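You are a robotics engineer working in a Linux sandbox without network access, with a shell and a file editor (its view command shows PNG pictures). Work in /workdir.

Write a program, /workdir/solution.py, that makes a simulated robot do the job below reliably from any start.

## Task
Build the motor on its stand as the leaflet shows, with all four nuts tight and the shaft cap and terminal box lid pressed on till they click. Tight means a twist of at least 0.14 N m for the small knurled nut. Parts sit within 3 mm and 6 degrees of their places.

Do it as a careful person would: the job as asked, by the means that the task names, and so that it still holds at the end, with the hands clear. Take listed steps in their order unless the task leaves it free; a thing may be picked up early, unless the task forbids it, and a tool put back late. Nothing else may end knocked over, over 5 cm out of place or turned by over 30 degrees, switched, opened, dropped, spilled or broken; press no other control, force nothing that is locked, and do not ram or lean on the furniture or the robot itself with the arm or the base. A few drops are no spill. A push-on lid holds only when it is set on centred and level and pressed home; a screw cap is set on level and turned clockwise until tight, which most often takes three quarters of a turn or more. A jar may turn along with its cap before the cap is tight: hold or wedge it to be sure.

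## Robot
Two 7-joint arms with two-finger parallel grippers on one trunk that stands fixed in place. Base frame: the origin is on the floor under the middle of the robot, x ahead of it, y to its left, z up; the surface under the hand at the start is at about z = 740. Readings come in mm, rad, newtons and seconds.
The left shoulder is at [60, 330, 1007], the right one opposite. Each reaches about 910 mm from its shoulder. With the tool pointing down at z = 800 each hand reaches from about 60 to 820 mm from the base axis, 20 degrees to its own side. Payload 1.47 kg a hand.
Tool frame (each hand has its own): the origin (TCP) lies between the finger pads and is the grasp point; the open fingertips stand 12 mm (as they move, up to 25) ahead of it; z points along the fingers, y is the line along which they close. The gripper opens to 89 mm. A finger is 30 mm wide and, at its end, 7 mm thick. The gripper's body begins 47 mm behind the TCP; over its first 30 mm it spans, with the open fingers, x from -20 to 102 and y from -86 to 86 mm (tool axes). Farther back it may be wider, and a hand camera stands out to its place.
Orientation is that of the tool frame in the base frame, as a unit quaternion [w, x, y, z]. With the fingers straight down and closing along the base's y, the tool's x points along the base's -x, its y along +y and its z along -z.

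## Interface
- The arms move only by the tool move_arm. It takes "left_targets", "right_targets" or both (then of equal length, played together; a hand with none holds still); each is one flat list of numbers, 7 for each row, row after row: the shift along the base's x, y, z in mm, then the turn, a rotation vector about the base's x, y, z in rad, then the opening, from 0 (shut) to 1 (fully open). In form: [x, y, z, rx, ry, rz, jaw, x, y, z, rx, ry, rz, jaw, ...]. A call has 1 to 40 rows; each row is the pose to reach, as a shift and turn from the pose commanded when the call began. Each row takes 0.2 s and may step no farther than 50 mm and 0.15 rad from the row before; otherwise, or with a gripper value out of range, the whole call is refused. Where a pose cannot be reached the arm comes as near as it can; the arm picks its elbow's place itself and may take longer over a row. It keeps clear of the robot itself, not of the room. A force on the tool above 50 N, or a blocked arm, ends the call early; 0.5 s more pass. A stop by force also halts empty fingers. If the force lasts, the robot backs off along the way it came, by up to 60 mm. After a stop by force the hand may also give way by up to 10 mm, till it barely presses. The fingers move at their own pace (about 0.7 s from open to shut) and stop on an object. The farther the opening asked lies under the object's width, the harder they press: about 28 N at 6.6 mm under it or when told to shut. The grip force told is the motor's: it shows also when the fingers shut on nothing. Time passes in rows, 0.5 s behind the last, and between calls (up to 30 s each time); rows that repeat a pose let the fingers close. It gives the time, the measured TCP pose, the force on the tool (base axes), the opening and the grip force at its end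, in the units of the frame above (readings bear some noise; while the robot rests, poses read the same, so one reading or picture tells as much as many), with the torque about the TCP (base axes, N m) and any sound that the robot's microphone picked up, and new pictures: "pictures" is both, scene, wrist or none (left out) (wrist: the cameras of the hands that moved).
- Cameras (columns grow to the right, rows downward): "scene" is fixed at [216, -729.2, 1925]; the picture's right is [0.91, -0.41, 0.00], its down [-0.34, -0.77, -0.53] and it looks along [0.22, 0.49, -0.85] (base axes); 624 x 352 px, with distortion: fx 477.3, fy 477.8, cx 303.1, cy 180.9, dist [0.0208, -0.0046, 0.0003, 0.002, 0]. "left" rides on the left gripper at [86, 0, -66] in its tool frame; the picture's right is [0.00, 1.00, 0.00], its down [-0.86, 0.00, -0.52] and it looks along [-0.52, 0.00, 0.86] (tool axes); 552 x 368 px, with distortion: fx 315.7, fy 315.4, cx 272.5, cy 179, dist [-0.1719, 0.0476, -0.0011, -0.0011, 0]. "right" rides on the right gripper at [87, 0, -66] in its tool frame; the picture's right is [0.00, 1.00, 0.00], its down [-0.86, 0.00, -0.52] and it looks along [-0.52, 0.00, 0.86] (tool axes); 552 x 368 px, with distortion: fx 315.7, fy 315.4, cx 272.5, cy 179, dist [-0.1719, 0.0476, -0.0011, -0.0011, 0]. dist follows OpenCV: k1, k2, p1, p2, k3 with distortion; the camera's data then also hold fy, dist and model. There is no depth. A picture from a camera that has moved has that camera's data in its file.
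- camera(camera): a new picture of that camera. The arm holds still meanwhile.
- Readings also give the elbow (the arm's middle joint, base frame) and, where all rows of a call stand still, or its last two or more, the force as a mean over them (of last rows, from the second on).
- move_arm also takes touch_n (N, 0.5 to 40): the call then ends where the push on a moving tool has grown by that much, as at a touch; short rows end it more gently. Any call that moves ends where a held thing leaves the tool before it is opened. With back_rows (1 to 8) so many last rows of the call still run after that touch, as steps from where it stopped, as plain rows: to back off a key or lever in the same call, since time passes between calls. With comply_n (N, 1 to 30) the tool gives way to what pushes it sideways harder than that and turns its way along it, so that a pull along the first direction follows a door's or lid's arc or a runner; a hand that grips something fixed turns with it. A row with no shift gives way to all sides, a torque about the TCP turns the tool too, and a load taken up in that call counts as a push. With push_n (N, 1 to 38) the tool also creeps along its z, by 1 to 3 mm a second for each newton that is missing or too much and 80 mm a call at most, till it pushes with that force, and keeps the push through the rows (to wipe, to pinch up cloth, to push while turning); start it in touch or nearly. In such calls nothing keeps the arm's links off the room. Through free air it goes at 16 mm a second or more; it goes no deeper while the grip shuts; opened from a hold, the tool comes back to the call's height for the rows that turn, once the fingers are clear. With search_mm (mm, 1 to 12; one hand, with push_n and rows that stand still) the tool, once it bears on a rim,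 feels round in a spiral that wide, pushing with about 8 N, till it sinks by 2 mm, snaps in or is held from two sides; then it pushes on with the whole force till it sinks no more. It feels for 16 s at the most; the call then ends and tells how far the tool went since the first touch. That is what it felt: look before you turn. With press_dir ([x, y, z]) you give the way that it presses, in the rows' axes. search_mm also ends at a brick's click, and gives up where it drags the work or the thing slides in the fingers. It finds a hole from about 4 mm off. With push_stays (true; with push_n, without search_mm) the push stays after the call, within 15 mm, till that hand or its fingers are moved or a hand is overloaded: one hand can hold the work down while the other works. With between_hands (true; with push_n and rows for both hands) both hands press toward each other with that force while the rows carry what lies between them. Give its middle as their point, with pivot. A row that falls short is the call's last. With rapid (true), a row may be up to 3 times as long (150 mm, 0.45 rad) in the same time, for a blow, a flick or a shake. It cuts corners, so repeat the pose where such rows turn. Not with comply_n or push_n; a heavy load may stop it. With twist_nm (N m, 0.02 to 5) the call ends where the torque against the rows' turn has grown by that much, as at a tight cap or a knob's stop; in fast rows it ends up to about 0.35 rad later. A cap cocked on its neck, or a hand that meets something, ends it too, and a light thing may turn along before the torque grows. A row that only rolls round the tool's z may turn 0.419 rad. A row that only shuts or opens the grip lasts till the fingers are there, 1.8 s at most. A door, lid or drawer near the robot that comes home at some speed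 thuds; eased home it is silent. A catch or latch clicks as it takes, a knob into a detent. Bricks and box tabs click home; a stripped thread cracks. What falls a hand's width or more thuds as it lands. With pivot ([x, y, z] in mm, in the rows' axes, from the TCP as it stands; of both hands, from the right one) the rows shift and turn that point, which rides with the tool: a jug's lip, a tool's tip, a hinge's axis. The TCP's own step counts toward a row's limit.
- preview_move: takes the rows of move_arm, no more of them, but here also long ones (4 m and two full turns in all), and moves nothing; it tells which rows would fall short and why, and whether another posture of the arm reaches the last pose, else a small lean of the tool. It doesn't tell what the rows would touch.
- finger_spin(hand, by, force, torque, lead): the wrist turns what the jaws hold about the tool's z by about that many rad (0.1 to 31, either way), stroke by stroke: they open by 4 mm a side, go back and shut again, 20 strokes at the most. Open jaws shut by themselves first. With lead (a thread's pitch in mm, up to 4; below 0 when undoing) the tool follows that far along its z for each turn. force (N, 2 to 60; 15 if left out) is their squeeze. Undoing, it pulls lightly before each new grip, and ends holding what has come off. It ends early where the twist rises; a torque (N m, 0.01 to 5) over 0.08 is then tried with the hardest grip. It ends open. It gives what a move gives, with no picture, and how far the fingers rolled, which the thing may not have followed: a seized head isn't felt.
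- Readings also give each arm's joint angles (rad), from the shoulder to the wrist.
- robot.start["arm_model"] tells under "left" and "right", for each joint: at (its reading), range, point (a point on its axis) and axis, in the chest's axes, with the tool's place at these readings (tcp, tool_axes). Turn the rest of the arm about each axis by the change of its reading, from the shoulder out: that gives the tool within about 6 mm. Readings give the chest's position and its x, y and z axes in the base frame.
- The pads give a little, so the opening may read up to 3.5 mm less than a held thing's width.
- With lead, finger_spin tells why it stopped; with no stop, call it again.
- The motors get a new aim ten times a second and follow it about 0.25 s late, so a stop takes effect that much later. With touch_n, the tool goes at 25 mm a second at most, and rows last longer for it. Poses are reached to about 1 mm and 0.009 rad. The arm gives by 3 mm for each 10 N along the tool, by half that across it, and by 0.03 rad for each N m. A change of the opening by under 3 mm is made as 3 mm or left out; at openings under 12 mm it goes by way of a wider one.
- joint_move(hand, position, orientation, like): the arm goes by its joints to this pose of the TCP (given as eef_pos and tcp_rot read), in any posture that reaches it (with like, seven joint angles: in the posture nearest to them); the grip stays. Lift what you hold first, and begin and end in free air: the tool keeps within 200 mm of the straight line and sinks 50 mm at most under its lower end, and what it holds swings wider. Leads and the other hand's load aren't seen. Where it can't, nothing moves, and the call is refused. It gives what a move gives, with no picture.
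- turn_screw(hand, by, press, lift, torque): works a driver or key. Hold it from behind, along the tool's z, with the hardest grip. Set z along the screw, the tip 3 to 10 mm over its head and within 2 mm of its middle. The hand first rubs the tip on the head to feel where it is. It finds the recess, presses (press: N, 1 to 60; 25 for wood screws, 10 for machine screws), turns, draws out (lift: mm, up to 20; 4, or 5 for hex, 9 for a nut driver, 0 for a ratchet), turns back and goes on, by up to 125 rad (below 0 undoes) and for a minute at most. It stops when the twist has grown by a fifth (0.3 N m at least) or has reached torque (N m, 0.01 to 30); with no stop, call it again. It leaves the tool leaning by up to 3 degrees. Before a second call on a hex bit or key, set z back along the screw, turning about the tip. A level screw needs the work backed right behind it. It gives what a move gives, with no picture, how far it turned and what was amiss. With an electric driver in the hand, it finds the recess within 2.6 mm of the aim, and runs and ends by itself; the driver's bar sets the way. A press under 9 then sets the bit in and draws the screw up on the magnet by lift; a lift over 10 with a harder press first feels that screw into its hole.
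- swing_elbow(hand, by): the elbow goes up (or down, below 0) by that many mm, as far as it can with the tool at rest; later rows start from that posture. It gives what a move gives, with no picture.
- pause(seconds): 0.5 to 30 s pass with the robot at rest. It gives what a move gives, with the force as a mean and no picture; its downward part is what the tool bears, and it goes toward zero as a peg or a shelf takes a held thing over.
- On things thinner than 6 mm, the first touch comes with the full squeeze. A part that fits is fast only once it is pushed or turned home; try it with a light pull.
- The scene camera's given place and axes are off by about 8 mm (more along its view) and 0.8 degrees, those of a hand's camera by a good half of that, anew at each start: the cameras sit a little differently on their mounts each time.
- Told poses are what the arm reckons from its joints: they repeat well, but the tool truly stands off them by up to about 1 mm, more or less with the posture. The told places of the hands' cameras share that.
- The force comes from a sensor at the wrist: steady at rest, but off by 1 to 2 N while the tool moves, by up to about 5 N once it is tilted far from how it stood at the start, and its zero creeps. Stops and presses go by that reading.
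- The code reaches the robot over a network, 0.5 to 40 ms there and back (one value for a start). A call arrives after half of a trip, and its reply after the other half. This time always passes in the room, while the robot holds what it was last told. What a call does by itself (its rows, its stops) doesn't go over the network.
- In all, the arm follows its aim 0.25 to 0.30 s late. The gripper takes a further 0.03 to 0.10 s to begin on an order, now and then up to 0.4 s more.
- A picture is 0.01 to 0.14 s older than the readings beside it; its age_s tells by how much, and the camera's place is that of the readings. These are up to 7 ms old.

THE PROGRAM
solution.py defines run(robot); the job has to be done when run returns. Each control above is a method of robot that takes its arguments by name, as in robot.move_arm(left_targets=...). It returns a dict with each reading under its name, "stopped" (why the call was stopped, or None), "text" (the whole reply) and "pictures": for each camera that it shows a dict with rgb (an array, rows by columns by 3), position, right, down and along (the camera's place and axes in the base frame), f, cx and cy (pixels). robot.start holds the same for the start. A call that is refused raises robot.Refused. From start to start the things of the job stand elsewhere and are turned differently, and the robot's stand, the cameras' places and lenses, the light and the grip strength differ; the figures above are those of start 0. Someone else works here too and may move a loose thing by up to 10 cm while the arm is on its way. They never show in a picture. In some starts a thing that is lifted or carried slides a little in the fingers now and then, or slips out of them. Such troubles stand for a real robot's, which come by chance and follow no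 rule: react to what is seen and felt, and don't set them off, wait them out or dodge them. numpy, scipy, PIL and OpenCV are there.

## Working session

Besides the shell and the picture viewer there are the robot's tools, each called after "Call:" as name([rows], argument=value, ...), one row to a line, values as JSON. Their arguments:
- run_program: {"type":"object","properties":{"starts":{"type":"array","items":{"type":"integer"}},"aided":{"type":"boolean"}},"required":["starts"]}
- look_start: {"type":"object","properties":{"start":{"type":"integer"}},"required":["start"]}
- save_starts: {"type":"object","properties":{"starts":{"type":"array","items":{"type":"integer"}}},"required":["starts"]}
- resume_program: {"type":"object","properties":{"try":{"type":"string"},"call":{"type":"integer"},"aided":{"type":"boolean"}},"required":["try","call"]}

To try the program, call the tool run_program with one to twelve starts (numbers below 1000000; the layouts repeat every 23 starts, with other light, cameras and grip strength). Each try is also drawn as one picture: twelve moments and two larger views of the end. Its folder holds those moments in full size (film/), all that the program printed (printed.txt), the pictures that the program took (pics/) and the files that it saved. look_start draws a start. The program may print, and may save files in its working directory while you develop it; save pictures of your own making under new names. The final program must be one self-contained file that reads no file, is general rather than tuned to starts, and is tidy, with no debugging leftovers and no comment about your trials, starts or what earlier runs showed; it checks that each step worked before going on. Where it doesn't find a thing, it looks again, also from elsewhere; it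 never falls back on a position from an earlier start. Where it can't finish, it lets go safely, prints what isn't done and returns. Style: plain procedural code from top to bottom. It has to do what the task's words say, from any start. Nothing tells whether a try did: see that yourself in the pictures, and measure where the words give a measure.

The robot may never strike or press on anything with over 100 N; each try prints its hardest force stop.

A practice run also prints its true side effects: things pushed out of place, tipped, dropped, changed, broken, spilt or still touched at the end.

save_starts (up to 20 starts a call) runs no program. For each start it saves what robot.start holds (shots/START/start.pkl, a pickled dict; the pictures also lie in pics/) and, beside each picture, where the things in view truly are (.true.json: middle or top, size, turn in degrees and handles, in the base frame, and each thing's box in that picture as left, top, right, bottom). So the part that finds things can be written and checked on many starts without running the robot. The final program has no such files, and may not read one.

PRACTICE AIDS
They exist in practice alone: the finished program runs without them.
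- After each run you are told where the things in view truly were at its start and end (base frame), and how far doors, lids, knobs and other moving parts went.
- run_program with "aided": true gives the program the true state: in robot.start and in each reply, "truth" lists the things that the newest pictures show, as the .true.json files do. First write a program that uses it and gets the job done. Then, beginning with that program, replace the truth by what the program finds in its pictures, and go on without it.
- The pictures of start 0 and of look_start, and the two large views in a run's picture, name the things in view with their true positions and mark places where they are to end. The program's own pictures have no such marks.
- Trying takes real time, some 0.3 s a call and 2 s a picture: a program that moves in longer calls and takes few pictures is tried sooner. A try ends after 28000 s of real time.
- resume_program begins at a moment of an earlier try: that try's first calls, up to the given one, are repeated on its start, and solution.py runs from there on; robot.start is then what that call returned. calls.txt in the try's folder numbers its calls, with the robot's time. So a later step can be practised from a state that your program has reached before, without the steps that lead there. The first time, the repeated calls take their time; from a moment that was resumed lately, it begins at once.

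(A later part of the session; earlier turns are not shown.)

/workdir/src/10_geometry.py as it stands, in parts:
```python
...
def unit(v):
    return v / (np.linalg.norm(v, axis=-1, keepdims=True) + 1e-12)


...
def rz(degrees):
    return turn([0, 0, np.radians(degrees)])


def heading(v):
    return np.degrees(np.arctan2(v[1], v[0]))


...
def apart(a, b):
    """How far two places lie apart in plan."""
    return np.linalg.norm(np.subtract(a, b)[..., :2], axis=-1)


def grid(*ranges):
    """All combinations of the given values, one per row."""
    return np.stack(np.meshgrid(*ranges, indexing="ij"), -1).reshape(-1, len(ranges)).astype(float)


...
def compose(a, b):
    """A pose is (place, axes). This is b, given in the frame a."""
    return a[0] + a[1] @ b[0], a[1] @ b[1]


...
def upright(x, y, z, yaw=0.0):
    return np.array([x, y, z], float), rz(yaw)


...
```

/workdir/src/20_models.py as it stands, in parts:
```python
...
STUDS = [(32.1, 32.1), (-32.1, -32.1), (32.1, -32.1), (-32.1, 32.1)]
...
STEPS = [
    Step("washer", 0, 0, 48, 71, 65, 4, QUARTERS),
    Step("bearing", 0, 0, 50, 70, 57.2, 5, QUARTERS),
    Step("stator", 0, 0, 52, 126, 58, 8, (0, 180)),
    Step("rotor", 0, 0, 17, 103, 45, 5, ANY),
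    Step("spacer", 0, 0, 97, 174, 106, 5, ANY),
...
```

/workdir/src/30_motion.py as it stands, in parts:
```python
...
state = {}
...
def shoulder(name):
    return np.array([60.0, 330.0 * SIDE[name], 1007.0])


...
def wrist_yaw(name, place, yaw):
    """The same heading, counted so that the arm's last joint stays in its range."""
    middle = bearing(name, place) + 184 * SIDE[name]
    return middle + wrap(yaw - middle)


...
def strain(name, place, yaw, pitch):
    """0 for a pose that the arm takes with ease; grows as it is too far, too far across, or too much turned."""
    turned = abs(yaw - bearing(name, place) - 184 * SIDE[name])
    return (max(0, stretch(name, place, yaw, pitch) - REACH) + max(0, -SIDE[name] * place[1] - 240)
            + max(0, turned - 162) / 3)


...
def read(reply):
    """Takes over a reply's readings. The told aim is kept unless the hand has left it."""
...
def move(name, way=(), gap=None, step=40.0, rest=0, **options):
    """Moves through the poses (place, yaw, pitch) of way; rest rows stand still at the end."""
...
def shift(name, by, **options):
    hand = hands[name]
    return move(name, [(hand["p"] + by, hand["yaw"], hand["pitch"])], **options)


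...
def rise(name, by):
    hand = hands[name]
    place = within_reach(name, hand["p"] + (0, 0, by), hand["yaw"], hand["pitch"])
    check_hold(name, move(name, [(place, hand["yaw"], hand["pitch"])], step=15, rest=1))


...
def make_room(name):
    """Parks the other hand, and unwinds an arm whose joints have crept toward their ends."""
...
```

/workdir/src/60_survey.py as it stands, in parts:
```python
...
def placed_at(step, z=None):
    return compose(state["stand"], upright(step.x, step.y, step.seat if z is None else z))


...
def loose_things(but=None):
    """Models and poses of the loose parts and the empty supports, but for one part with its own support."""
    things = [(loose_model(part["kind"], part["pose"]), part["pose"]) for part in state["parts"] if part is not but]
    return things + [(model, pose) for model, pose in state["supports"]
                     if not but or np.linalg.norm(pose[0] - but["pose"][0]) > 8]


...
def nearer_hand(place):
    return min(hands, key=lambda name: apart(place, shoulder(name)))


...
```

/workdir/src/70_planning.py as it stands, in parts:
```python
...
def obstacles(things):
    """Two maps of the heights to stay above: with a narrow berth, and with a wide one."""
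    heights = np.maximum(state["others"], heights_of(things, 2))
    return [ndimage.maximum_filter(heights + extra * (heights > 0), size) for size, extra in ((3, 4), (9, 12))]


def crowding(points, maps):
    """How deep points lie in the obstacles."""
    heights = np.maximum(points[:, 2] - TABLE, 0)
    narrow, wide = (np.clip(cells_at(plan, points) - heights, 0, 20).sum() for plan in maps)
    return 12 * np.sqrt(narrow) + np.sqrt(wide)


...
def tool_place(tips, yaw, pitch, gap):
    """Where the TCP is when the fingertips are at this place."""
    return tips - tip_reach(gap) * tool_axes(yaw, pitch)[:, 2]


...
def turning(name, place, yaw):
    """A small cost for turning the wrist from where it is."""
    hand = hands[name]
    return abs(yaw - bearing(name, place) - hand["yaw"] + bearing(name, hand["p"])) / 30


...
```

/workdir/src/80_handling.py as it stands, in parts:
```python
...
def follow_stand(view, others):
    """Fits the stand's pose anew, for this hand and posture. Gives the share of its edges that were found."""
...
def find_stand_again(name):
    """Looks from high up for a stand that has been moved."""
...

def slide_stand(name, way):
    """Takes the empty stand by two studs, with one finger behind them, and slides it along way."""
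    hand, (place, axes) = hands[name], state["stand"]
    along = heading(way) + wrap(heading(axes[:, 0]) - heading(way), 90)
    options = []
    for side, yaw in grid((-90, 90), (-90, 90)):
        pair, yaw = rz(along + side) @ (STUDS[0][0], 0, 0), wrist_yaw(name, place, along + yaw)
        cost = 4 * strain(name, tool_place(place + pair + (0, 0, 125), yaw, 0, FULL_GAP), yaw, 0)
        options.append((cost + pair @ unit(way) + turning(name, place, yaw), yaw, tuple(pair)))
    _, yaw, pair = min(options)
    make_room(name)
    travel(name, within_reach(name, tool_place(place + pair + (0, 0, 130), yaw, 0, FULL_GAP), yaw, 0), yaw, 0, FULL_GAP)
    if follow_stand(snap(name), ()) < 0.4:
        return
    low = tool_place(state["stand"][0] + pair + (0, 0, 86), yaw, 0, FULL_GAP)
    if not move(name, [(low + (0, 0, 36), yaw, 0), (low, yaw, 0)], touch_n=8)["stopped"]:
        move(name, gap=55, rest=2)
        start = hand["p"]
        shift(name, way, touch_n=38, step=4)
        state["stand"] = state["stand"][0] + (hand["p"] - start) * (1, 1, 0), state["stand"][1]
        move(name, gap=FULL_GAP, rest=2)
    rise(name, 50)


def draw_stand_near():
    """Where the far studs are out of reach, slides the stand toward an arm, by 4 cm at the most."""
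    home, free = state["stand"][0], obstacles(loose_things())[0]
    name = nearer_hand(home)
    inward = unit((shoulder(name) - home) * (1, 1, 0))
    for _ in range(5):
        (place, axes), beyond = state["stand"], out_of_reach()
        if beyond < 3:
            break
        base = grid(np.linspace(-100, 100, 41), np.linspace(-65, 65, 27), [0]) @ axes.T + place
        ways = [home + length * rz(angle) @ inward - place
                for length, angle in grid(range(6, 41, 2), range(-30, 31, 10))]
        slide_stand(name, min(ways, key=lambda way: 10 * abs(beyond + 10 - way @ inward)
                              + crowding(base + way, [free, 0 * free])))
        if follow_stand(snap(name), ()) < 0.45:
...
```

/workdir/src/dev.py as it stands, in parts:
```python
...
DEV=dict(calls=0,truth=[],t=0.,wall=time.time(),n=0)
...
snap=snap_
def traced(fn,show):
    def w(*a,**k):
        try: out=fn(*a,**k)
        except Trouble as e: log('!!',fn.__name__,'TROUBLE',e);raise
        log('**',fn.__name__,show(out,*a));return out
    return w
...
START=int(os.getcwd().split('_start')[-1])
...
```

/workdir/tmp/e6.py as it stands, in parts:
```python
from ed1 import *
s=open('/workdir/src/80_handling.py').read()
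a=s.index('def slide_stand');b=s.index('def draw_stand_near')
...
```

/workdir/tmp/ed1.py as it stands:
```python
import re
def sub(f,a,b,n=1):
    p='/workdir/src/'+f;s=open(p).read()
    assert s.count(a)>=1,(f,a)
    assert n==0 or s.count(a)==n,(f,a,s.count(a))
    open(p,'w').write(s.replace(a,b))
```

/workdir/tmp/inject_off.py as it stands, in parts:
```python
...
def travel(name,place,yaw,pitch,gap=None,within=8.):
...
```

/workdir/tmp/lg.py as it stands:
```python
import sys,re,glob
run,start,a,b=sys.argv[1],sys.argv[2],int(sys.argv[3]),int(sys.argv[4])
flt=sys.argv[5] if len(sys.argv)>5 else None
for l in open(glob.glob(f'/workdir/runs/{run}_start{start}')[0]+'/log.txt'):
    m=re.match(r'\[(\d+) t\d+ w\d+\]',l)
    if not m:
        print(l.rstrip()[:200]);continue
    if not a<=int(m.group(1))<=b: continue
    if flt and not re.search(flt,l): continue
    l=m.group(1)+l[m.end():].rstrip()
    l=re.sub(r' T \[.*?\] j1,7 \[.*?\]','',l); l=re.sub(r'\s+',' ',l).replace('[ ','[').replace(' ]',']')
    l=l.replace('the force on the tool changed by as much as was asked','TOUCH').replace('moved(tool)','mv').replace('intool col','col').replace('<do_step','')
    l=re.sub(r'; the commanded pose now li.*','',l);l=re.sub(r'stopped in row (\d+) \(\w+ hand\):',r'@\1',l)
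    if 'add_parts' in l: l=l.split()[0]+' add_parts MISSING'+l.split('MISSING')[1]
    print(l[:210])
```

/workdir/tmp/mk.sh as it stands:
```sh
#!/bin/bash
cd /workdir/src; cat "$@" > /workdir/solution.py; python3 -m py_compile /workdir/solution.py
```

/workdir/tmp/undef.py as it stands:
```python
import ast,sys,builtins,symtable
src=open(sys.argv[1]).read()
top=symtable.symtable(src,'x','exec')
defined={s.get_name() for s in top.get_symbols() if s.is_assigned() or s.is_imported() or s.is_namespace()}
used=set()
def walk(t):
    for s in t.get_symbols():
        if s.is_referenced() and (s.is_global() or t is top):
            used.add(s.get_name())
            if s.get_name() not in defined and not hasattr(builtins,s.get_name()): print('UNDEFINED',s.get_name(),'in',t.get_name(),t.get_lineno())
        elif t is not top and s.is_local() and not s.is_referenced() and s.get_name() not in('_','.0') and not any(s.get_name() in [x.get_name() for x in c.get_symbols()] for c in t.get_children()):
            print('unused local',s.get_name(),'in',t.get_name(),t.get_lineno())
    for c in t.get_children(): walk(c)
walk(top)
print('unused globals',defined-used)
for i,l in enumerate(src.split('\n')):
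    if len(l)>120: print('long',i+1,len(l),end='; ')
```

```bash
cd /workdir; for s in 1015 1024 7 16; do echo == $s; python3 tmp/lg.py 034 $s 30 90 'slide_stand|beyond|again' | grep -v "  *fit\|fit follow\|travel\|rise" | cut -c1-190 | head -28; done
```

```text
== 1015
37 ** beyond 39.5 [715.7 106.6 740.] 5.4
40 L slide_stand<draw_stand_near 2 p [718.7 72.9 838.8] tip 86.7 yaw 95/0 gap 88.8 0N F [-0.4 -0.1 0.5]
41 L slide_stand<draw_stand_near 2 p [718.5 72.8 839.] tip 80.4 yaw 95/0 gap 69.6 22N F [-1.6 -0.1 1.6]
42 L slide_stand<draw_stand_near 10 p [688.2 98.6 839.] tip 77.2 yaw 95/0 gap 54.8 0N F [0. 0.1 0.2] @10 the held thing left the tool; the commanded pose is now the measured one
43 L slide_stand<draw_stand_near 2 p [688.1 98.2 838.9] tip 86.8 yaw 95/0 gap 88.8 0N F [-0.1 0. 0.2]
47 ** find_stand_again [696.4 109.9 740.]
47 ** beyond 18.8 [696.4 109.9 740.] -1.3
51 L slide_stand<draw_stand_near 2 p [729. 108.2 839.6] tip 87.5 yaw 179/0 gap 88.8 0N F [-0.3 0. 0.4]
52 L slide_stand<draw_stand_near 2 p [729.2 109. 840.] tip 81.3 yaw 179/0 gap 69.2 22N F [-0.1 0.5 0.4]
53 L slide_stand<draw_stand_near 7 p [718.5 116. 841.8] tip 83.1 yaw 178/-1 gap 69.2 22N F [10.8 -15.6 0.3]
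54 L slide_stand<draw_stand_near 2 p [718.5 115.2 841.4] tip 89.3 yaw 178/-1 gap 88.8 0N F [-0.1 -0.2 0.1]
59 ** find_stand_again [693.8 115.7 740.]
59 ** beyond 14.8 [693.8 115.7 740.] -0.4
63 L slide_stand<draw_stand_near 2 p [727.5 114.5 840.] tip 87.9 yaw 180/0 gap 88.8 0N F [-0.1 -0.1 0.3]
64 L slide_stand<draw_stand_near 2 p [727.6 115.1 839.9] tip 81.2 yaw 180/0 gap 69.2 22N F [-0.5 1.3 0.7]
65 L slide_stand<draw_stand_near 5 p [720.8 117.6 841.6] tip 82.9 yaw 179/-1 gap 69.2 22N F [13.4 -14.7 0.1]
66 L slide_stand<draw_stand_near 2 p [720.9 117.2 841.2] tip 89.1 yaw 179/-1 gap 88.8 0N F [-0.2 -0.3 0.3]
68 ** beyond 13.9 [693.3 117.4 740.] 0.2
71 L slide_stand<draw_stand_near 2 p [727.4 116.2 839.9] tip 87.8 yaw 180/0 gap 88.8 0N F [0. -0.4 0.1]
72 L slide_stand<draw_stand_near 2 p [727.6 116.9 839.6] tip 80.9 yaw 180/0 gap 69.2 22N F [0.4 -0.9 0.2]
73 L slide_stand<draw_stand_near 5 p [720.5 119.7 841.1] tip 82.4 yaw 180/-1 gap 69.2 22N F [12.2 -13.8 0.4]
74 L slide_stand<draw_stand_near 2 p [720.5 119.4 841.] tip 88.9 yaw 180/-1 gap 88.8 0N F [0. -0.3 0.4]
76 ** beyond 12.6 [692.5 119.3 740.] 0.6
79 L slide_stand<draw_stand_near 2 p [725.2 118.7 839.7] tip 87.6 yaw 181/0 gap 88.8 0N F [0. -0.4 0.]
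80 L slide_stand<draw_stand_near 2 p [725.3 119.4 840.2] tip 81.5 yaw 181/0 gap 69.2 22N F [-0.3 1.6 0.8]
81 L slide_stand<draw_stand_near 4 p [719.3 120.1 841.2] tip 82.5 yaw 180/-1 gap 69.2 22N F [11.2 -11. -0.1]
82 L slide_stand<draw_stand_near 2 p [719.3 119.8 841.1] tip 89.0 yaw 180/-1 gap 88.8 0N F [-0.2 -0.1 -0.1]
== 1024
37 ** beyond 20.5 [697.4 108.8 740.] -0.1
40 L slide_stand<draw_stand_near 2 p [699. 142.1 838.6] tip 86.5 yaw 90/0 gap 88.9 0N F [0.2 -0.3 0.2]
41 L slide_stand<draw_stand_near 2 p [698.1 142.4 839.] tip 80.4 yaw 90/0 gap 69.5 28N F [-4.1 0.5 0.6]
42 L slide_stand<draw_stand_near 8 p [675.2 152.8 841.4] tip 82.5 yaw 90/1 gap 68.4 28N F [15. 8.2 -0.1]
43 L slide_stand<draw_stand_near 2 p [675.1 152.7 841.5] tip 89.4 yaw 90/1 gap 88.9 0N F [0.3 -0.5 -0.4]
47 ** find_stand_again [680.5 122.1 740.]
47 ** beyond 3.5 [680.5 122.1 740.] 11.2
50 L slide_stand<draw_stand_near 2 p [713. 129.1 837.4] tip 85.3 yaw 11/0 gap 88.9 0N F [0. -0.5 -0.3]
51 L slide_stand<draw_stand_near 2 p [713.2 129.3 838.4] tip 79.7 yaw 11/0 gap 69.2 29N F [-0.3 1.6 0.]
52 L slide_stand<draw_stand_near 4 p [706.6 131.3 839.5] tip 80.8 yaw 11/1 gap 69.2 28N F [16.9 -9.3 -0.5]
53 L slide_stand<draw_stand_near 2 p [705.7 131.3 840.1] tip 88.0 yaw 11/1 gap 88.9 0N F [0.1 -0.2 0.]
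55 ** beyond 1.0 [678.7 124.6 740.] 11.8
== 7
35 ** beyond 25.0 [630.4 -10.2 740.] -89.6
39 R slide_stand<draw_stand_near 2 p [661. -10.4 840.2] tip 88.1 yaw 0/0 gap 88.8 0N F [-0.1 -0.2 -0.2]
40 R slide_stand<draw_stand_near 2 p [661. -10.5 840.] tip 81.4 yaw 0/0 gap 69.6 21N F [-0.8 -0.5 0.3]
41 R slide_stand<draw_stand_near 7 p [645.5 -24.5 840.3] tip 81.7 yaw 0/1 gap 69.6 21N F [11. 10.7 -5.5]
42 R slide_stand<draw_stand_near 2 p [645.5 -24.3 840.4] tip 88.3 yaw 0/1 gap 88.8 0N F [-0.1 0.2 -0.4]
44 ** beyond 23.9 [620.1 -22.4 740.] -92.6
47 R slide_stand<draw_stand_near 2 p [651.1 -23.3 839.5] tip 87.4 yaw -3/0 gap 88.8 0N F [0.4 0. -0.2]
48 R slide_stand<draw_stand_near 2 p [651.1 -24.2 840.7] tip 82.1 yaw -3/0 gap 69.6 21N F [-0.3 -3.2 -0.1]
49 R slide_stand<draw_stand_near 5 p [643.3 -29.8 841.] tip 82.4 yaw -3/0 gap 69.6 21N F [13.5 8.9 -4.7]
50 R slide_stand<draw_stand_near 2 p [643.3 -29.8 840.9] tip 88.8 yaw -3/0 gap 88.8 0N F [0.4 0.2 -0.3]
52 ** beyond 23.9 [615.9 -26.9 740.] -94.6
55 R slide_stand<draw_stand_near 2 p [646.9 -30.2 840.4] tip 88.3 yaw -5/0 gap 88.8 0N F [0.2 0.2 -0.3]
56 R slide_stand<draw_stand_near 2 p [647. -29.7 840.5] tip 81.9 yaw -5/0 gap 69.6 21N F [1.6 1.2 -0.6]
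57 R slide_stand<draw_stand_near 3 p [644.3 -31.9 840.7] tip 82.1 yaw -5/0 gap 69.6 22N F [9.1 11. 0.]
58 R slide_stand<draw_stand_near 2 p [644.2 -31.8 840.7] tip 88.6 yaw -5/0 gap 88.8 0N F [0.3 0.1 -0.3]
60 ** beyond 23.7 [614.1 -28.8 740.] -95.2
63 R slide_stand<draw_stand_near 2 p [645.2 -32.2 839.3] tip 87.2 yaw -5/0 gap 88.8 0N F [0.3 0. -0.4]
64 R slide_stand<draw_stand_near 2 p [645.2 -31.8 839.7] tip 81.1 yaw -5/0 gap 69.6 21N F [0.7 1.8 0.8]
65 R slide_stand<draw_stand_near 2 p [644.1 -32. 840.5] tip 81.9 yaw -5/1 gap 69.6 21N F [14.7 12.1 -0.8]
66 R slide_stand<draw_stand_near 2 p [643. -33.6 840.] tip 87.9 yaw -5/1 gap 88.8 0N F [0.3 -0.2 -0.2]
68 ** beyond 22.5 [613.1 -30.1 740.] -95.7
71 R slide_stand<draw_stand_near 2 p [642.5 -34.1 839.4] tip 87.3 yaw -6/0 gap 88.8 0N F [0. -0.2 -0.2]
72 R slide_stand<draw_stand_near 2 p [642.8 -33.2 839.7] tip 81.1 yaw -6/0 gap 69.6 21N F [-1.7 2. 0.3]
73 R slide_stand<draw_stand_near 2 p [642.5 -33.2 839.7] tip 81.1 yaw -6/0 gap 69.6 20N F [10.1 9.6 -0.3]
74 R slide_stand<draw_stand_near 2 p [642.5 -33.2 839.7] tip 87.6 yaw -6/0 gap 88.8 0N F [0.2 -0.3 -0.3]
== 16
35 ** beyond 25.0 [605.1 41.4 740.] 29.3
38 L slide_stand<draw_stand_near 2 p [620.9 13.3 837.9] tip 85.8 yaw 119/0 gap 88.7 0N F [0.2 -0.1 0.3]
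39 L slide_stand<draw_stand_near 2 p [620.7 13.1 837.9] tip 79.4 yaw 119/0 gap 69.7 28N F [-0.4 -1.2 0.4]
40 L slide_stand<draw_stand_near 11 p [580.6 11.7 838.] tip 76.2 yaw 119/0 gap 54.7 0N F [0.2 -0.1 0.] @11 the held thing left the tool; the commanded pose is now the measured one
41 L slide_stand<draw_stand_near 2 p [580.6 11.7 838.] tip 85.9 yaw 119/0 gap 88.7 0N F [0.1 0. 0.2]
45 ** find_stand_again [584.2 35. 740.]
45 ** beyond 11.0 [584.2 35. 740.] 20.0
48 L slide_stand<draw_stand_near 2 p [613.9 46.1 837.7] tip 85.6 yaw 20/0 gap 88.7 0N F [0.2 -0.1 0.2]
49 L slide_stand<draw_stand_near 2 p [614.1 45.5 838.5] tip 79.8 yaw 20/0 gap 69.1 28N F [1.6 -2.5 1.2]
50 L slide_stand<draw_stand_near 7 p [608.2 61.9 840.6] tip 81.9 yaw 20/1 gap 69.1 28N F [13.6 -11.2 -2.4]
51 L slide_stand<draw_stand_near 2 p [608.7 60.2 839.4] tip 87.3 yaw 20/1 gap 88.7 0N F [0. 0.1 -0.1]
55 ** find_stand_again [583.1 47.8 740.]
55 ** beyond 3.8 [583.1 47.8 740.] 25.6
58 L slide_stand<draw_stand_near 2 p [611.4 60.4 838.7] tip 86.6 yaw 26/0 gap 88.7 0N F [0. -0.1 0.]
59 L slide_stand<draw_stand_near 2 p [611.1 60.9 839.5] tip 80.8 yaw 26/0 gap 69.1 28N F [-0.4 1.4 -0.1]
60 L slide_stand<draw_stand_near 4 p [607.2 66.2 840.7] tip 82.0 yaw 26/-0 gap 69.1 28N F [14.3 -8. 0.1]
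61 L slide_stand<draw_stand_near 2 p [607.7 65.6 840.1] tip 88.0 yaw 26/-0 gap 88.7 0N F [-0.1 -0.1 0.]
63 ** beyond -0.4 [581. 52.4 740.] 27.3
```

```bash
cd /workdir/tmp; cat > e7.py <<'EOF'
s=open('/workdir/src/80_handling.py').read()
a=s.index('def slide_stand')
new='''def slide_stand(name, way):
    """Takes the empty stand by its farthest stud in reach, with one finger behind it, and draws that along way."""
    options = []
    for x, y in STUDS:
        tips = compose(state["stand"], upright(x, y, 125))[0]
        for yaw in (wrist_yaw(name, tips, heading(way) + side) for side in (90, -90)):
            cost = 30 * strain(name, tool_place(tips, yaw, 0, 26), yaw, 0) + turning(name, tips, yaw)
            options.append((cost + tips @ unit(way), yaw, x, y))
    _, yaw, x, y = min(options)
    make_room(name)
    travel(name, tool_place(compose(state["stand"], upright(x, y, 130))[0], yaw, 0, 26), yaw, 0, 26)
    if follow_stand(snap(name), ()) < 0.4:
        return
    low = tool_place(compose(state["stand"], upright(x, y, 80))[0], yaw, 0, 26)
    if not move(name, [(low + (0, 0, 42), yaw, 0), (low, yaw, 0)], touch_n=8)["stopped"]:
        move(name, gap=0, rest=2)
        shift(name, way, touch_n=38, step=4)
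        move(name, gap=26, rest=2)
    rise(name, 50)


def draw_stand_near():
    """Where the far studs are out of reach, slides the stand toward an arm, by 4 cm at the most."""
    home, free = state["stand"][0], obstacles(loose_things())[0]
    name = nearer_hand(home)
    inward = unit((shoulder(name) - home) * (1, 1, 0))
    for _ in range(6):
        (place, axes), beyond = state["stand"], out_of_reach()
        base = grid(np.linspace(-100, 100, 41), np.linspace(-65, 65, 27), [0]) @ axes.T + place
        ways = [home + length * rz(angle) @ inward - place
                for length, angle in grid(range(6, 41, 2), range(-30, 31, 10))]
        way = min(ways, key=lambda way: 10 * abs(beyond + 8 - way @ inward) + crowding(base + way, [free, 0 * free]))
        if beyond < 3 or way @ inward < 4:
            break
        slide_stand(name, unit(way) * min(np.linalg.norm(way) + 3, 26))
        find_stand_again(name)

'''
open('/workdir/src/80_handling.py','w').write(s[:a]+new)
EOF
python3 e7.py; cd ../src; tail -3 80_handling.py | cat -A | tail -3; head -3 90_job.py; ../tmp/mk.sh [0-9]*.py dev.py; cat > ../tmp/inject.py <<'EOF'
DEV['stop']=0
if START%23 not in (3,12):
    _oor=out_of_reach
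    def out_of_reach():
        name=nearer_hand(DEV.setdefault('home',state['stand'][0]))
        b=max(apart(placed_at(s)[0],shoulder(name)) for s in STEPS[7:11])
        DEV.setdefault('extra',25-b);return b+DEV['extra']
out_of_reach=traced(out_of_reach,lambda b:f"beyond {b:.1f} {state['stand'][0]} {heading(state['stand'][1][:,0]):.1f}")
EOF
```

```text
        slide_stand(name, unit(way) * min(np.linalg.norm(way) + 3, 26))$
        find_stand_again(name)$
$
# ---------------------------------------------------------------- the job

def free_hands(step):
```

Call:
run_program(starts=[1015,1024,302,7])

```text
start 1015: the program ran to its end; ended at 137 s after 64 calls; force stops 0; side effects: none; picture: runs/035_start1015/film.png
truly, at the start (base frame, mm): motor flange stand middle [716.0, 106.0, 798.0], turned 5.0 degrees; preload washer middle [469.0, 285.0, 759.0], turned -84.0 degrees; ball bearing middle [501.0, 141.0, 744.0], turned -100.0 degrees; fan motor stator middle [609.0, 268.0, 762.0], turned -149.0 degrees; cage rotor middle [785.0, 438.0, 822.0], turned -77.0 degrees; brass spacer middle [528.0, 407.0, 744.0], turned 170.0 degrees; ball bearing middle [620.0, 492.0, 744.0], turned -146.0 degrees; rear end shield middle [530.0, 28.0, 757.0], turned -14.0 degrees; shaft seal middle [425.0, -36.0, 744.0], turned -24.0 degrees; cooling fan middle [700.0, -137.0, 752.0], turned 42.0 degrees; run capacitor middle [693.0, 442.0, 771.0], turned -42.0 degrees; small knurled nut middle [564.0, 133.0, 750.0], turned -46.0 degrees; small knurled nut middle [513.0, -187.0, 750.0], turned -87.0 degrees; small knurled nut middle [452.0, 133.0, 750.0], turned -129.0 degrees; small knurled nut middle [585.0, -163.0, 750.0], turned -43.0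 degrees; shaft cap middle [500.0, -74.0, 747.0], turned 164.0 degrees
truly, at the end (base frame, mm): motor flange stand middle [687.0, 120.0, 798.0], turned -12.0 degrees; preload washer middle [469.0, 285.0, 759.0], turned -84.0 degrees; ball bearing middle [501.0, 141.0, 744.0], turned -100.0 degrees; fan motor stator middle [609.0, 268.0, 762.0], turned -149.0 degrees; cage rotor middle [785.0, 438.0, 822.0], turned -77.0 degrees; brass spacer middle [528.0, 407.0, 744.0], turned 170.0 degrees; ball bearing middle [620.0, 492.0, 744.0], turned -146.0 degrees; rear end shield middle [530.0, 28.0, 757.0], turned -14.0 degrees; shaft seal middle [425.0, -36.0, 744.0], turned -24.0 degrees; cooling fan middle [700.0, -137.0, 752.0], turned 42.0 degrees; run capacitor middle [693.0, 442.0, 771.0], turned -42.0 degrees; small knurled nut middle [564.0, 133.0, 750.0], turned -46.0 degrees; small knurled nut middle [513.0, -187.0, 750.0], turned -87.0 degrees; small knurled nut middle [452.0, 133.0, 750.0], turned -129.0 degrees; small knurled nut middle [585.0, -163.0, 750.0], turned -43.0 degrees; shaft cap middle [500.0, -74.0, 747.0], turned 164.0 degrees

start 1024: the program ran to its end; ended at 124 s after 55 calls; force stops 0; side effects: none; picture: runs/035_start1024/film.png
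truly, at the start (base frame, mm): motor flange stand middle [700.0, 110.0, 798.0], turned 0.0 degrees; preload washer middle [481.0, 202.0, 759.0], turned -66.0 degrees; ball bearing middle [719.0, 328.0, 744.0], turned -2.0 degrees; fan motor stator middle [633.0, 251.0, 762.0], turned 104.0 degrees; cage rotor middle [791.0, 413.0, 822.0], turned -69.0 degrees; brass spacer middle [489.0, 134.0, 744.0], turned 113.0 degrees; ball bearing middle [528.0, 427.0, 744.0], turned 66.0 degrees; rear end shield middle [576.0, -209.0, 757.0], turned -86.0 degrees; shaft seal middle [644.0, -100.0, 744.0], turned 44.0 degrees; cooling fan middle [768.0, -74.0, 752.0], turned -177.0 degrees; run capacitor middle [741.0, 243.0, 771.0], turned 100.0 degrees; small knurled nut middle [561.0, -40.0, 750.0], turned 108.0 degrees; small knurled nut middle [571.0, 15.0, 750.0], turned 16.0 degrees; small knurled nut middle [496.0, 7.0, 750.0], turned 87.0 degrees; small knurled nut middle [724.0, 5.0, 750.0], turned 6.0 degrees; shaft cap middle [641.0, -48.0, 747.0], turned -34.0 degrees
truly, at the end (base frame, mm): motor flange stand middle [681.0, 130.0, 798.0], turned 3.0 degrees; preload washer middle [481.0, 202.0, 759.0], turned -66.0 degrees; ball bearing middle [719.0, 328.0, 744.0], turned -2.0 degrees; fan motor stator middle [633.0, 251.0, 762.0], turned 104.0 degrees; cage rotor middle [791.0, 413.0, 822.0], turned -69.0 degrees; brass spacer middle [489.0, 134.0, 744.0], turned 113.0 degrees; ball bearing middle [528.0, 427.0, 744.0], turned 66.0 degrees; rear end shield middle [576.0, -209.0, 757.0], turned -86.0 degrees; shaft seal middle [644.0, -100.0, 744.0], turned 44.0 degrees; cooling fan middle [768.0, -74.0, 752.0], turned -177.0 degrees; run capacitor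 middle [741.0, 243.0, 771.0], turned 100.0 degrees; small knurled nut middle [561.0, -40.0, 750.0], turned 108.0 degrees; small knurled nut middle [571.0, 15.0, 750.0], turned 16.0 degrees; small knurled nut middle [496.0, 7.0, 750.0], turned 87.0 degrees; small knurled nut middle [724.0, 5.0, 750.0], turned 6.0 degrees; shaft cap middle [641.0, -48.0, 747.0], turned -34.0 degrees

start 302: the program ran to its end; ended at 137 s after 64 calls; force stops 0; side effects: none; picture: runs/035_start302/film.png
truly, at the start (base frame, mm): motor flange stand middle [716.0, 106.0, 798.0], turned 5.0 degrees; preload washer middle [469.0, 285.0, 759.0], turned -84.0 degrees; ball bearing middle [501.0, 141.0, 744.0], turned -100.0 degrees; fan motor stator middle [609.0, 268.0, 762.0], turned -149.0 degrees; cage rotor middle [785.0, 438.0, 822.0], turned -77.0 degrees; brass spacer middle [528.0, 407.0, 744.0], turned 170.0 degrees; ball bearing middle [620.0, 492.0, 744.0], turned -146.0 degrees; rear end shield middle [530.0, 28.0, 757.0], turned -14.0 degrees; shaft seal middle [425.0, -36.0, 744.0], turned -24.0 degrees; cooling fan middle [700.0, -137.0, 752.0], turned 42.0 degrees; run capacitor middle [693.0, 442.0, 771.0], turned -42.0 degrees; small knurled nut middle [564.0, 133.0, 750.0], turned -46.0 degrees; small knurled nut middle [513.0, -187.0, 750.0], turned -87.0 degrees; small knurled nut middle [452.0, 133.0, 750.0], turned -129.0 degrees; small knurled nut middle [585.0, -163.0, 750.0], turned -43.0 degrees; shaft cap middle [500.0, -74.0, 747.0], turned 164.0 degrees
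truly, at the end (base frame, mm): motor flange stand middle [683.0, 117.0, 798.0], turned -13.0 degrees; preload washer middle [469.0, 285.0, 759.0], turned -84.0 degrees; ball bearing middle [501.0, 141.0, 744.0], turned -100.0 degrees; fan motor stator middle [609.0, 268.0, 762.0], turned -149.0 degrees; cage rotor middle [785.0, 438.0, 822.0], turned -77.0 degrees; brass spacer middle [528.0, 407.0, 744.0], turned 170.0 degrees; ball bearing middle [620.0, 492.0, 744.0], turned -146.0 degrees; rear end shield middle [530.0, 28.0, 757.0], turned -14.0 degrees; shaft seal middle [425.0, -36.0, 744.0], turned -24.0 degrees; cooling fan middle [700.0, -137.0, 752.0], turned 42.0 degrees; run capacitor middle [693.0, 442.0, 771.0], turned -42.0 degrees; small knurled nut middle [564.0, 133.0, 750.0], turned -46.0 degrees; small knurled nut middle [513.0, -187.0, 750.0], turned -87.0 degrees; small knurled nut middle [452.0, 133.0, 750.0], turned -129.0 degrees; small knurled nut middle [585.0, -163.0, 750.0], turned -43.0 degrees; shaft cap middle [500.0, -74.0, 747.0], turned 164.0 degrees

start 7: the program ran to its end; ended at 128 s after 54 calls; force stops 0; side effects: none; picture: runs/035_start7/film.png
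truly, at the start (base frame, mm): motor flange stand middle [630.0, -12.0, 798.0], turned -90.0 degrees; preload washer middle [494.0, 131.0, 759.0], turned -93.0 degrees; ball bearing middle [525.0, 31.0, 744.0], turned 105.0 degrees; fan motor stator middle [600.0, 159.0, 762.0], turned -80.0 degrees; cage rotor middle [688.0, 272.0, 822.0], turned -87.0 degrees; brass spacer middle [810.0, 169.0, 744.0], turned -101.0 degrees; ball bearing middle [461.0, 66.0, 744.0], turned -108.0 degrees; rear end shield middle [564.0, -188.0, 757.0], turned 19.0 degrees; shaft seal middle [725.0, -156.0, 744.0], turned 1.0 degrees; cooling fan middle [807.0, -341.0, 752.0], turned -77.0 degrees; run capacitor middle [710.0, 145.0, 771.0], turned 125.0 degrees; small knurled nut middle [698.0, -194.0, 750.0], turned 88.0 degrees; small knurled nut middle [647.0, -296.0, 750.0], turned -140.0 degrees; small knurled nut middle [494.0, -96.0, 750.0], turned 40.0 degrees; small knurled nut middle [527.0, -289.0, 750.0], turned 128.0 degrees; shaft cap middle [496.0, -364.0, 747.0], turned 158.0 degrees
truly, at the end (base frame, mm): motor flange stand middle [612.0, -28.0, 798.0], turned -89.0 degrees; preload washer middle [494.0, 131.0, 759.0], turned -93.0 degrees; ball bearing middle [525.0, 31.0, 744.0], turned 105.0 degrees; fan motor stator middle [600.0, 159.0, 762.0], turned -80.0 degrees; cage rotor middle [688.0, 272.0, 822.0], turned -87.0 degrees; brass spacer middle [810.0, 169.0, 744.0], turned -101.0 degrees; ball bearing middle [461.0, 66.0, 744.0], turned -108.0 degrees; rear end shield middle [564.0, -188.0, 757.0], turned 19.0 degrees; shaft seal middle [725.0, -156.0, 744.0], turned 1.0 degrees; cooling fan middle [807.0, -341.0, 752.0], turned -77.0 degrees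; run capacitor middle [710.0, 145.0, 771.0], turned 125.0 degrees; small knurled nut middle [698.0, -194.0, 750.0], turned 88.0 degrees; small knurled nut middle [647.0, -296.0, 750.0], turned -140.0 degrees; small knurled nut middle [494.0, -96.0, 750.0], turned 40.0 degrees; small knurled nut middle [527.0, -289.0, 750.0], turned 128.0 degrees; shaft cap middle [496.0, -364.0, 747.0], turned 158.0 degrees
```

```bash
cd /workdir; for s in 1015 302 1024 7; do echo == $s; python3 tmp/lg.py 035 $s 30 90 'slide_stand|beyond' | grep -v "  *fit\|fit follow\|travel\|rise" | grep "beyond\|near [3-9] p\|near 1[0-9] p\|@" | cut -c1-190 | head -28; done
```

```text
== 1015
37 ** out_of_reach beyond 39.5 [715.7 106.7 740.] 5.5
40 L slide_stand<draw_stand_near 3 p [686.8 69.8 846.9] tip 82.0 yaw 51/0 gap 25.6 0N F [-0.2 -0.1 0.1]
42 L slide_stand<draw_stand_near 7 p [668.9 79.5 847.] tip 82.4 yaw 51/0 gap 5.6 22N F [9.8 -9.9 0.3]
46 ** out_of_reach beyond 24.5 [703.4 111.9 740.] -1.4
49 L slide_stand<draw_stand_near 3 p [670.1 79. 847.] tip 82.1 yaw 43/0 gap 25.6 0N F [-0.4 -0.1 0.3]
51 L slide_stand<draw_stand_near 7 p [654.3 89.6 847.6] tip 83.0 yaw 43/-0 gap 5.6 21N F [9.7 -10.5 0.4]
55 ** out_of_reach beyond 9.3 [691.8 117.6 740.] -8.1
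58 L slide_stand<draw_stand_near 3 p [655.4 90.2 846.9] tip 82.0 yaw 23/0 gap 25.6 0N F [-0.2 -0.3 0.2]
60 L slide_stand<draw_stand_near 5 p [648.7 96.6 847.1] tip 82.5 yaw 23/0 gap 5.2 22N F [7.1 -12.2 0.1]
64 ** out_of_reach beyond 2.2 [687.1 121.7 740.] -11.7
== 302
37 ** out_of_reach beyond 38.1 [713.6 105.1 740.] 5.1
40 L slide_stand<draw_stand_near 3 p [684.7 71. 845.2] tip 80.3 yaw 51/0 gap 25.6 0N F [0.3 -0.2 0.2]
42 L slide_stand<draw_stand_near 7 p [666.4 80. 845.3] tip 80.7 yaw 51/0 gap 5.5 20N F [9.4 -9.7 0.1]
46 ** out_of_reach beyond 20.9 [699.5 110.2 740.] -2.8
49 L slide_stand<draw_stand_near 3 p [665.5 80.3 845.8] tip 80.9 yaw 40/0 gap 25.6 0N F [-0.2 0.1 0.2]
51 L slide_stand<draw_stand_near 7 p [649.8 91.2 846.3] tip 81.7 yaw 40/0 gap 5.5 20N F [8.2 -11.4 0.2]
55 ** out_of_reach beyond 4.4 [687. 116.6 740.] -10.4
58 L slide_stand<draw_stand_near 3 p [711.5 78.7 844.7] tip 79.9 yaw 43/0 gap 26.4 0N F [-0.2 -0.3 0.1]
60 L slide_stand<draw_stand_near 4 p [704.2 78.5 844.8] tip 80.2 yaw 43/0 gap 5.5 20N F [10.8 -12.5 -0.2]
64 ** out_of_reach beyond -3.3 [680.2 117.2 740.] -13.3
== 1024
37 ** out_of_reach beyond 20.5 [697.4 108.7 740.] -0.2
40 L slide_stand<draw_stand_near 3 p [729.5 140.8 845.7] tip 80.9 yaw 51/0 gap 26.2 0N F [0.1 -0.5 0.]
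42 L slide_stand<draw_stand_near 7 p [715.1 158.8 846.1] tip 81.4 yaw 51/0 gap 5.7 28N F [13.3 -1.7 -0.1]
46 ** out_of_reach beyond 10.7 [689. 122.3 740.] 8.9
49 L slide_stand<draw_stand_near 3 p [663.1 86.8 844.8] tip 80.0 yaw 48/0 gap 26.2 0N F [0.2 -0.3 0.]
51 L slide_stand<draw_stand_near 6 p [648.5 96.1 845.2] tip 80.5 yaw 47/0 gap 5.7 28N F [10.4 -9.8 -0.2]
55 ** out_of_reach beyond -2.9 [678.1 128.3 740.] 2.5
== 7
35 ** out_of_reach beyond 25.0 [630.2 -10.2 740.] -89.8
39 R slide_stand<draw_stand_near 3 p [660.8 23.2 847.] tip 82.1 yaw -41/0 gap 25.6 0N F [0.2 0.1 -0.1]
41 R slide_stand<draw_stand_near 7 p [645.9 10.4 847.9] tip 83.3 yaw -40/0 gap 5.6 20N F [12.7 13.7 -4.9]
45 ** out_of_reach beyond 7.4 [616.8 -22.2 740.] -89.9
48 R slide_stand<draw_stand_near 3 p [646.6 11.1 846.6] tip 81.7 yaw -28/0 gap 25.6 0N F [0.2 0.4 0.2]
50 R slide_stand<draw_stand_near 4 p [641.7 7. 846.9] tip 82.3 yaw -28/0 gap 5.6 20N F [9.1 12.3 -0.2]
54 ** out_of_reach beyond 1.5 [612. -25.5 740.] -89.5
```

```bash
cd /workdir/tmp; rm inject.py; python3 - <<'EOF'
from ed1 import *
sub('80_handling.py','''    home, free = state["stand"][0], obstacles(loose_things())[0]
''','''    (home, home_axes), free = state["stand"], obstacles(loose_things())[0]
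''')
sub('80_handling.py','''        if beyond < 3 or way @ inward < 4:''','''        if beyond < 3 or way @ inward < 4 or abs(heading(home_axes.T @ axes[:, 0])) > 17:''')
EOF
cd ../src; ../tmp/mk.sh [0-9]*.py; cd ..; python3 tmp/undef.py solution.py | grep -v "unused local" | head; awk 'length>120' solution.py | wc -l; wc -l solution.py
```

```text
unused globals {'run'}
0
1886 solution.py
```

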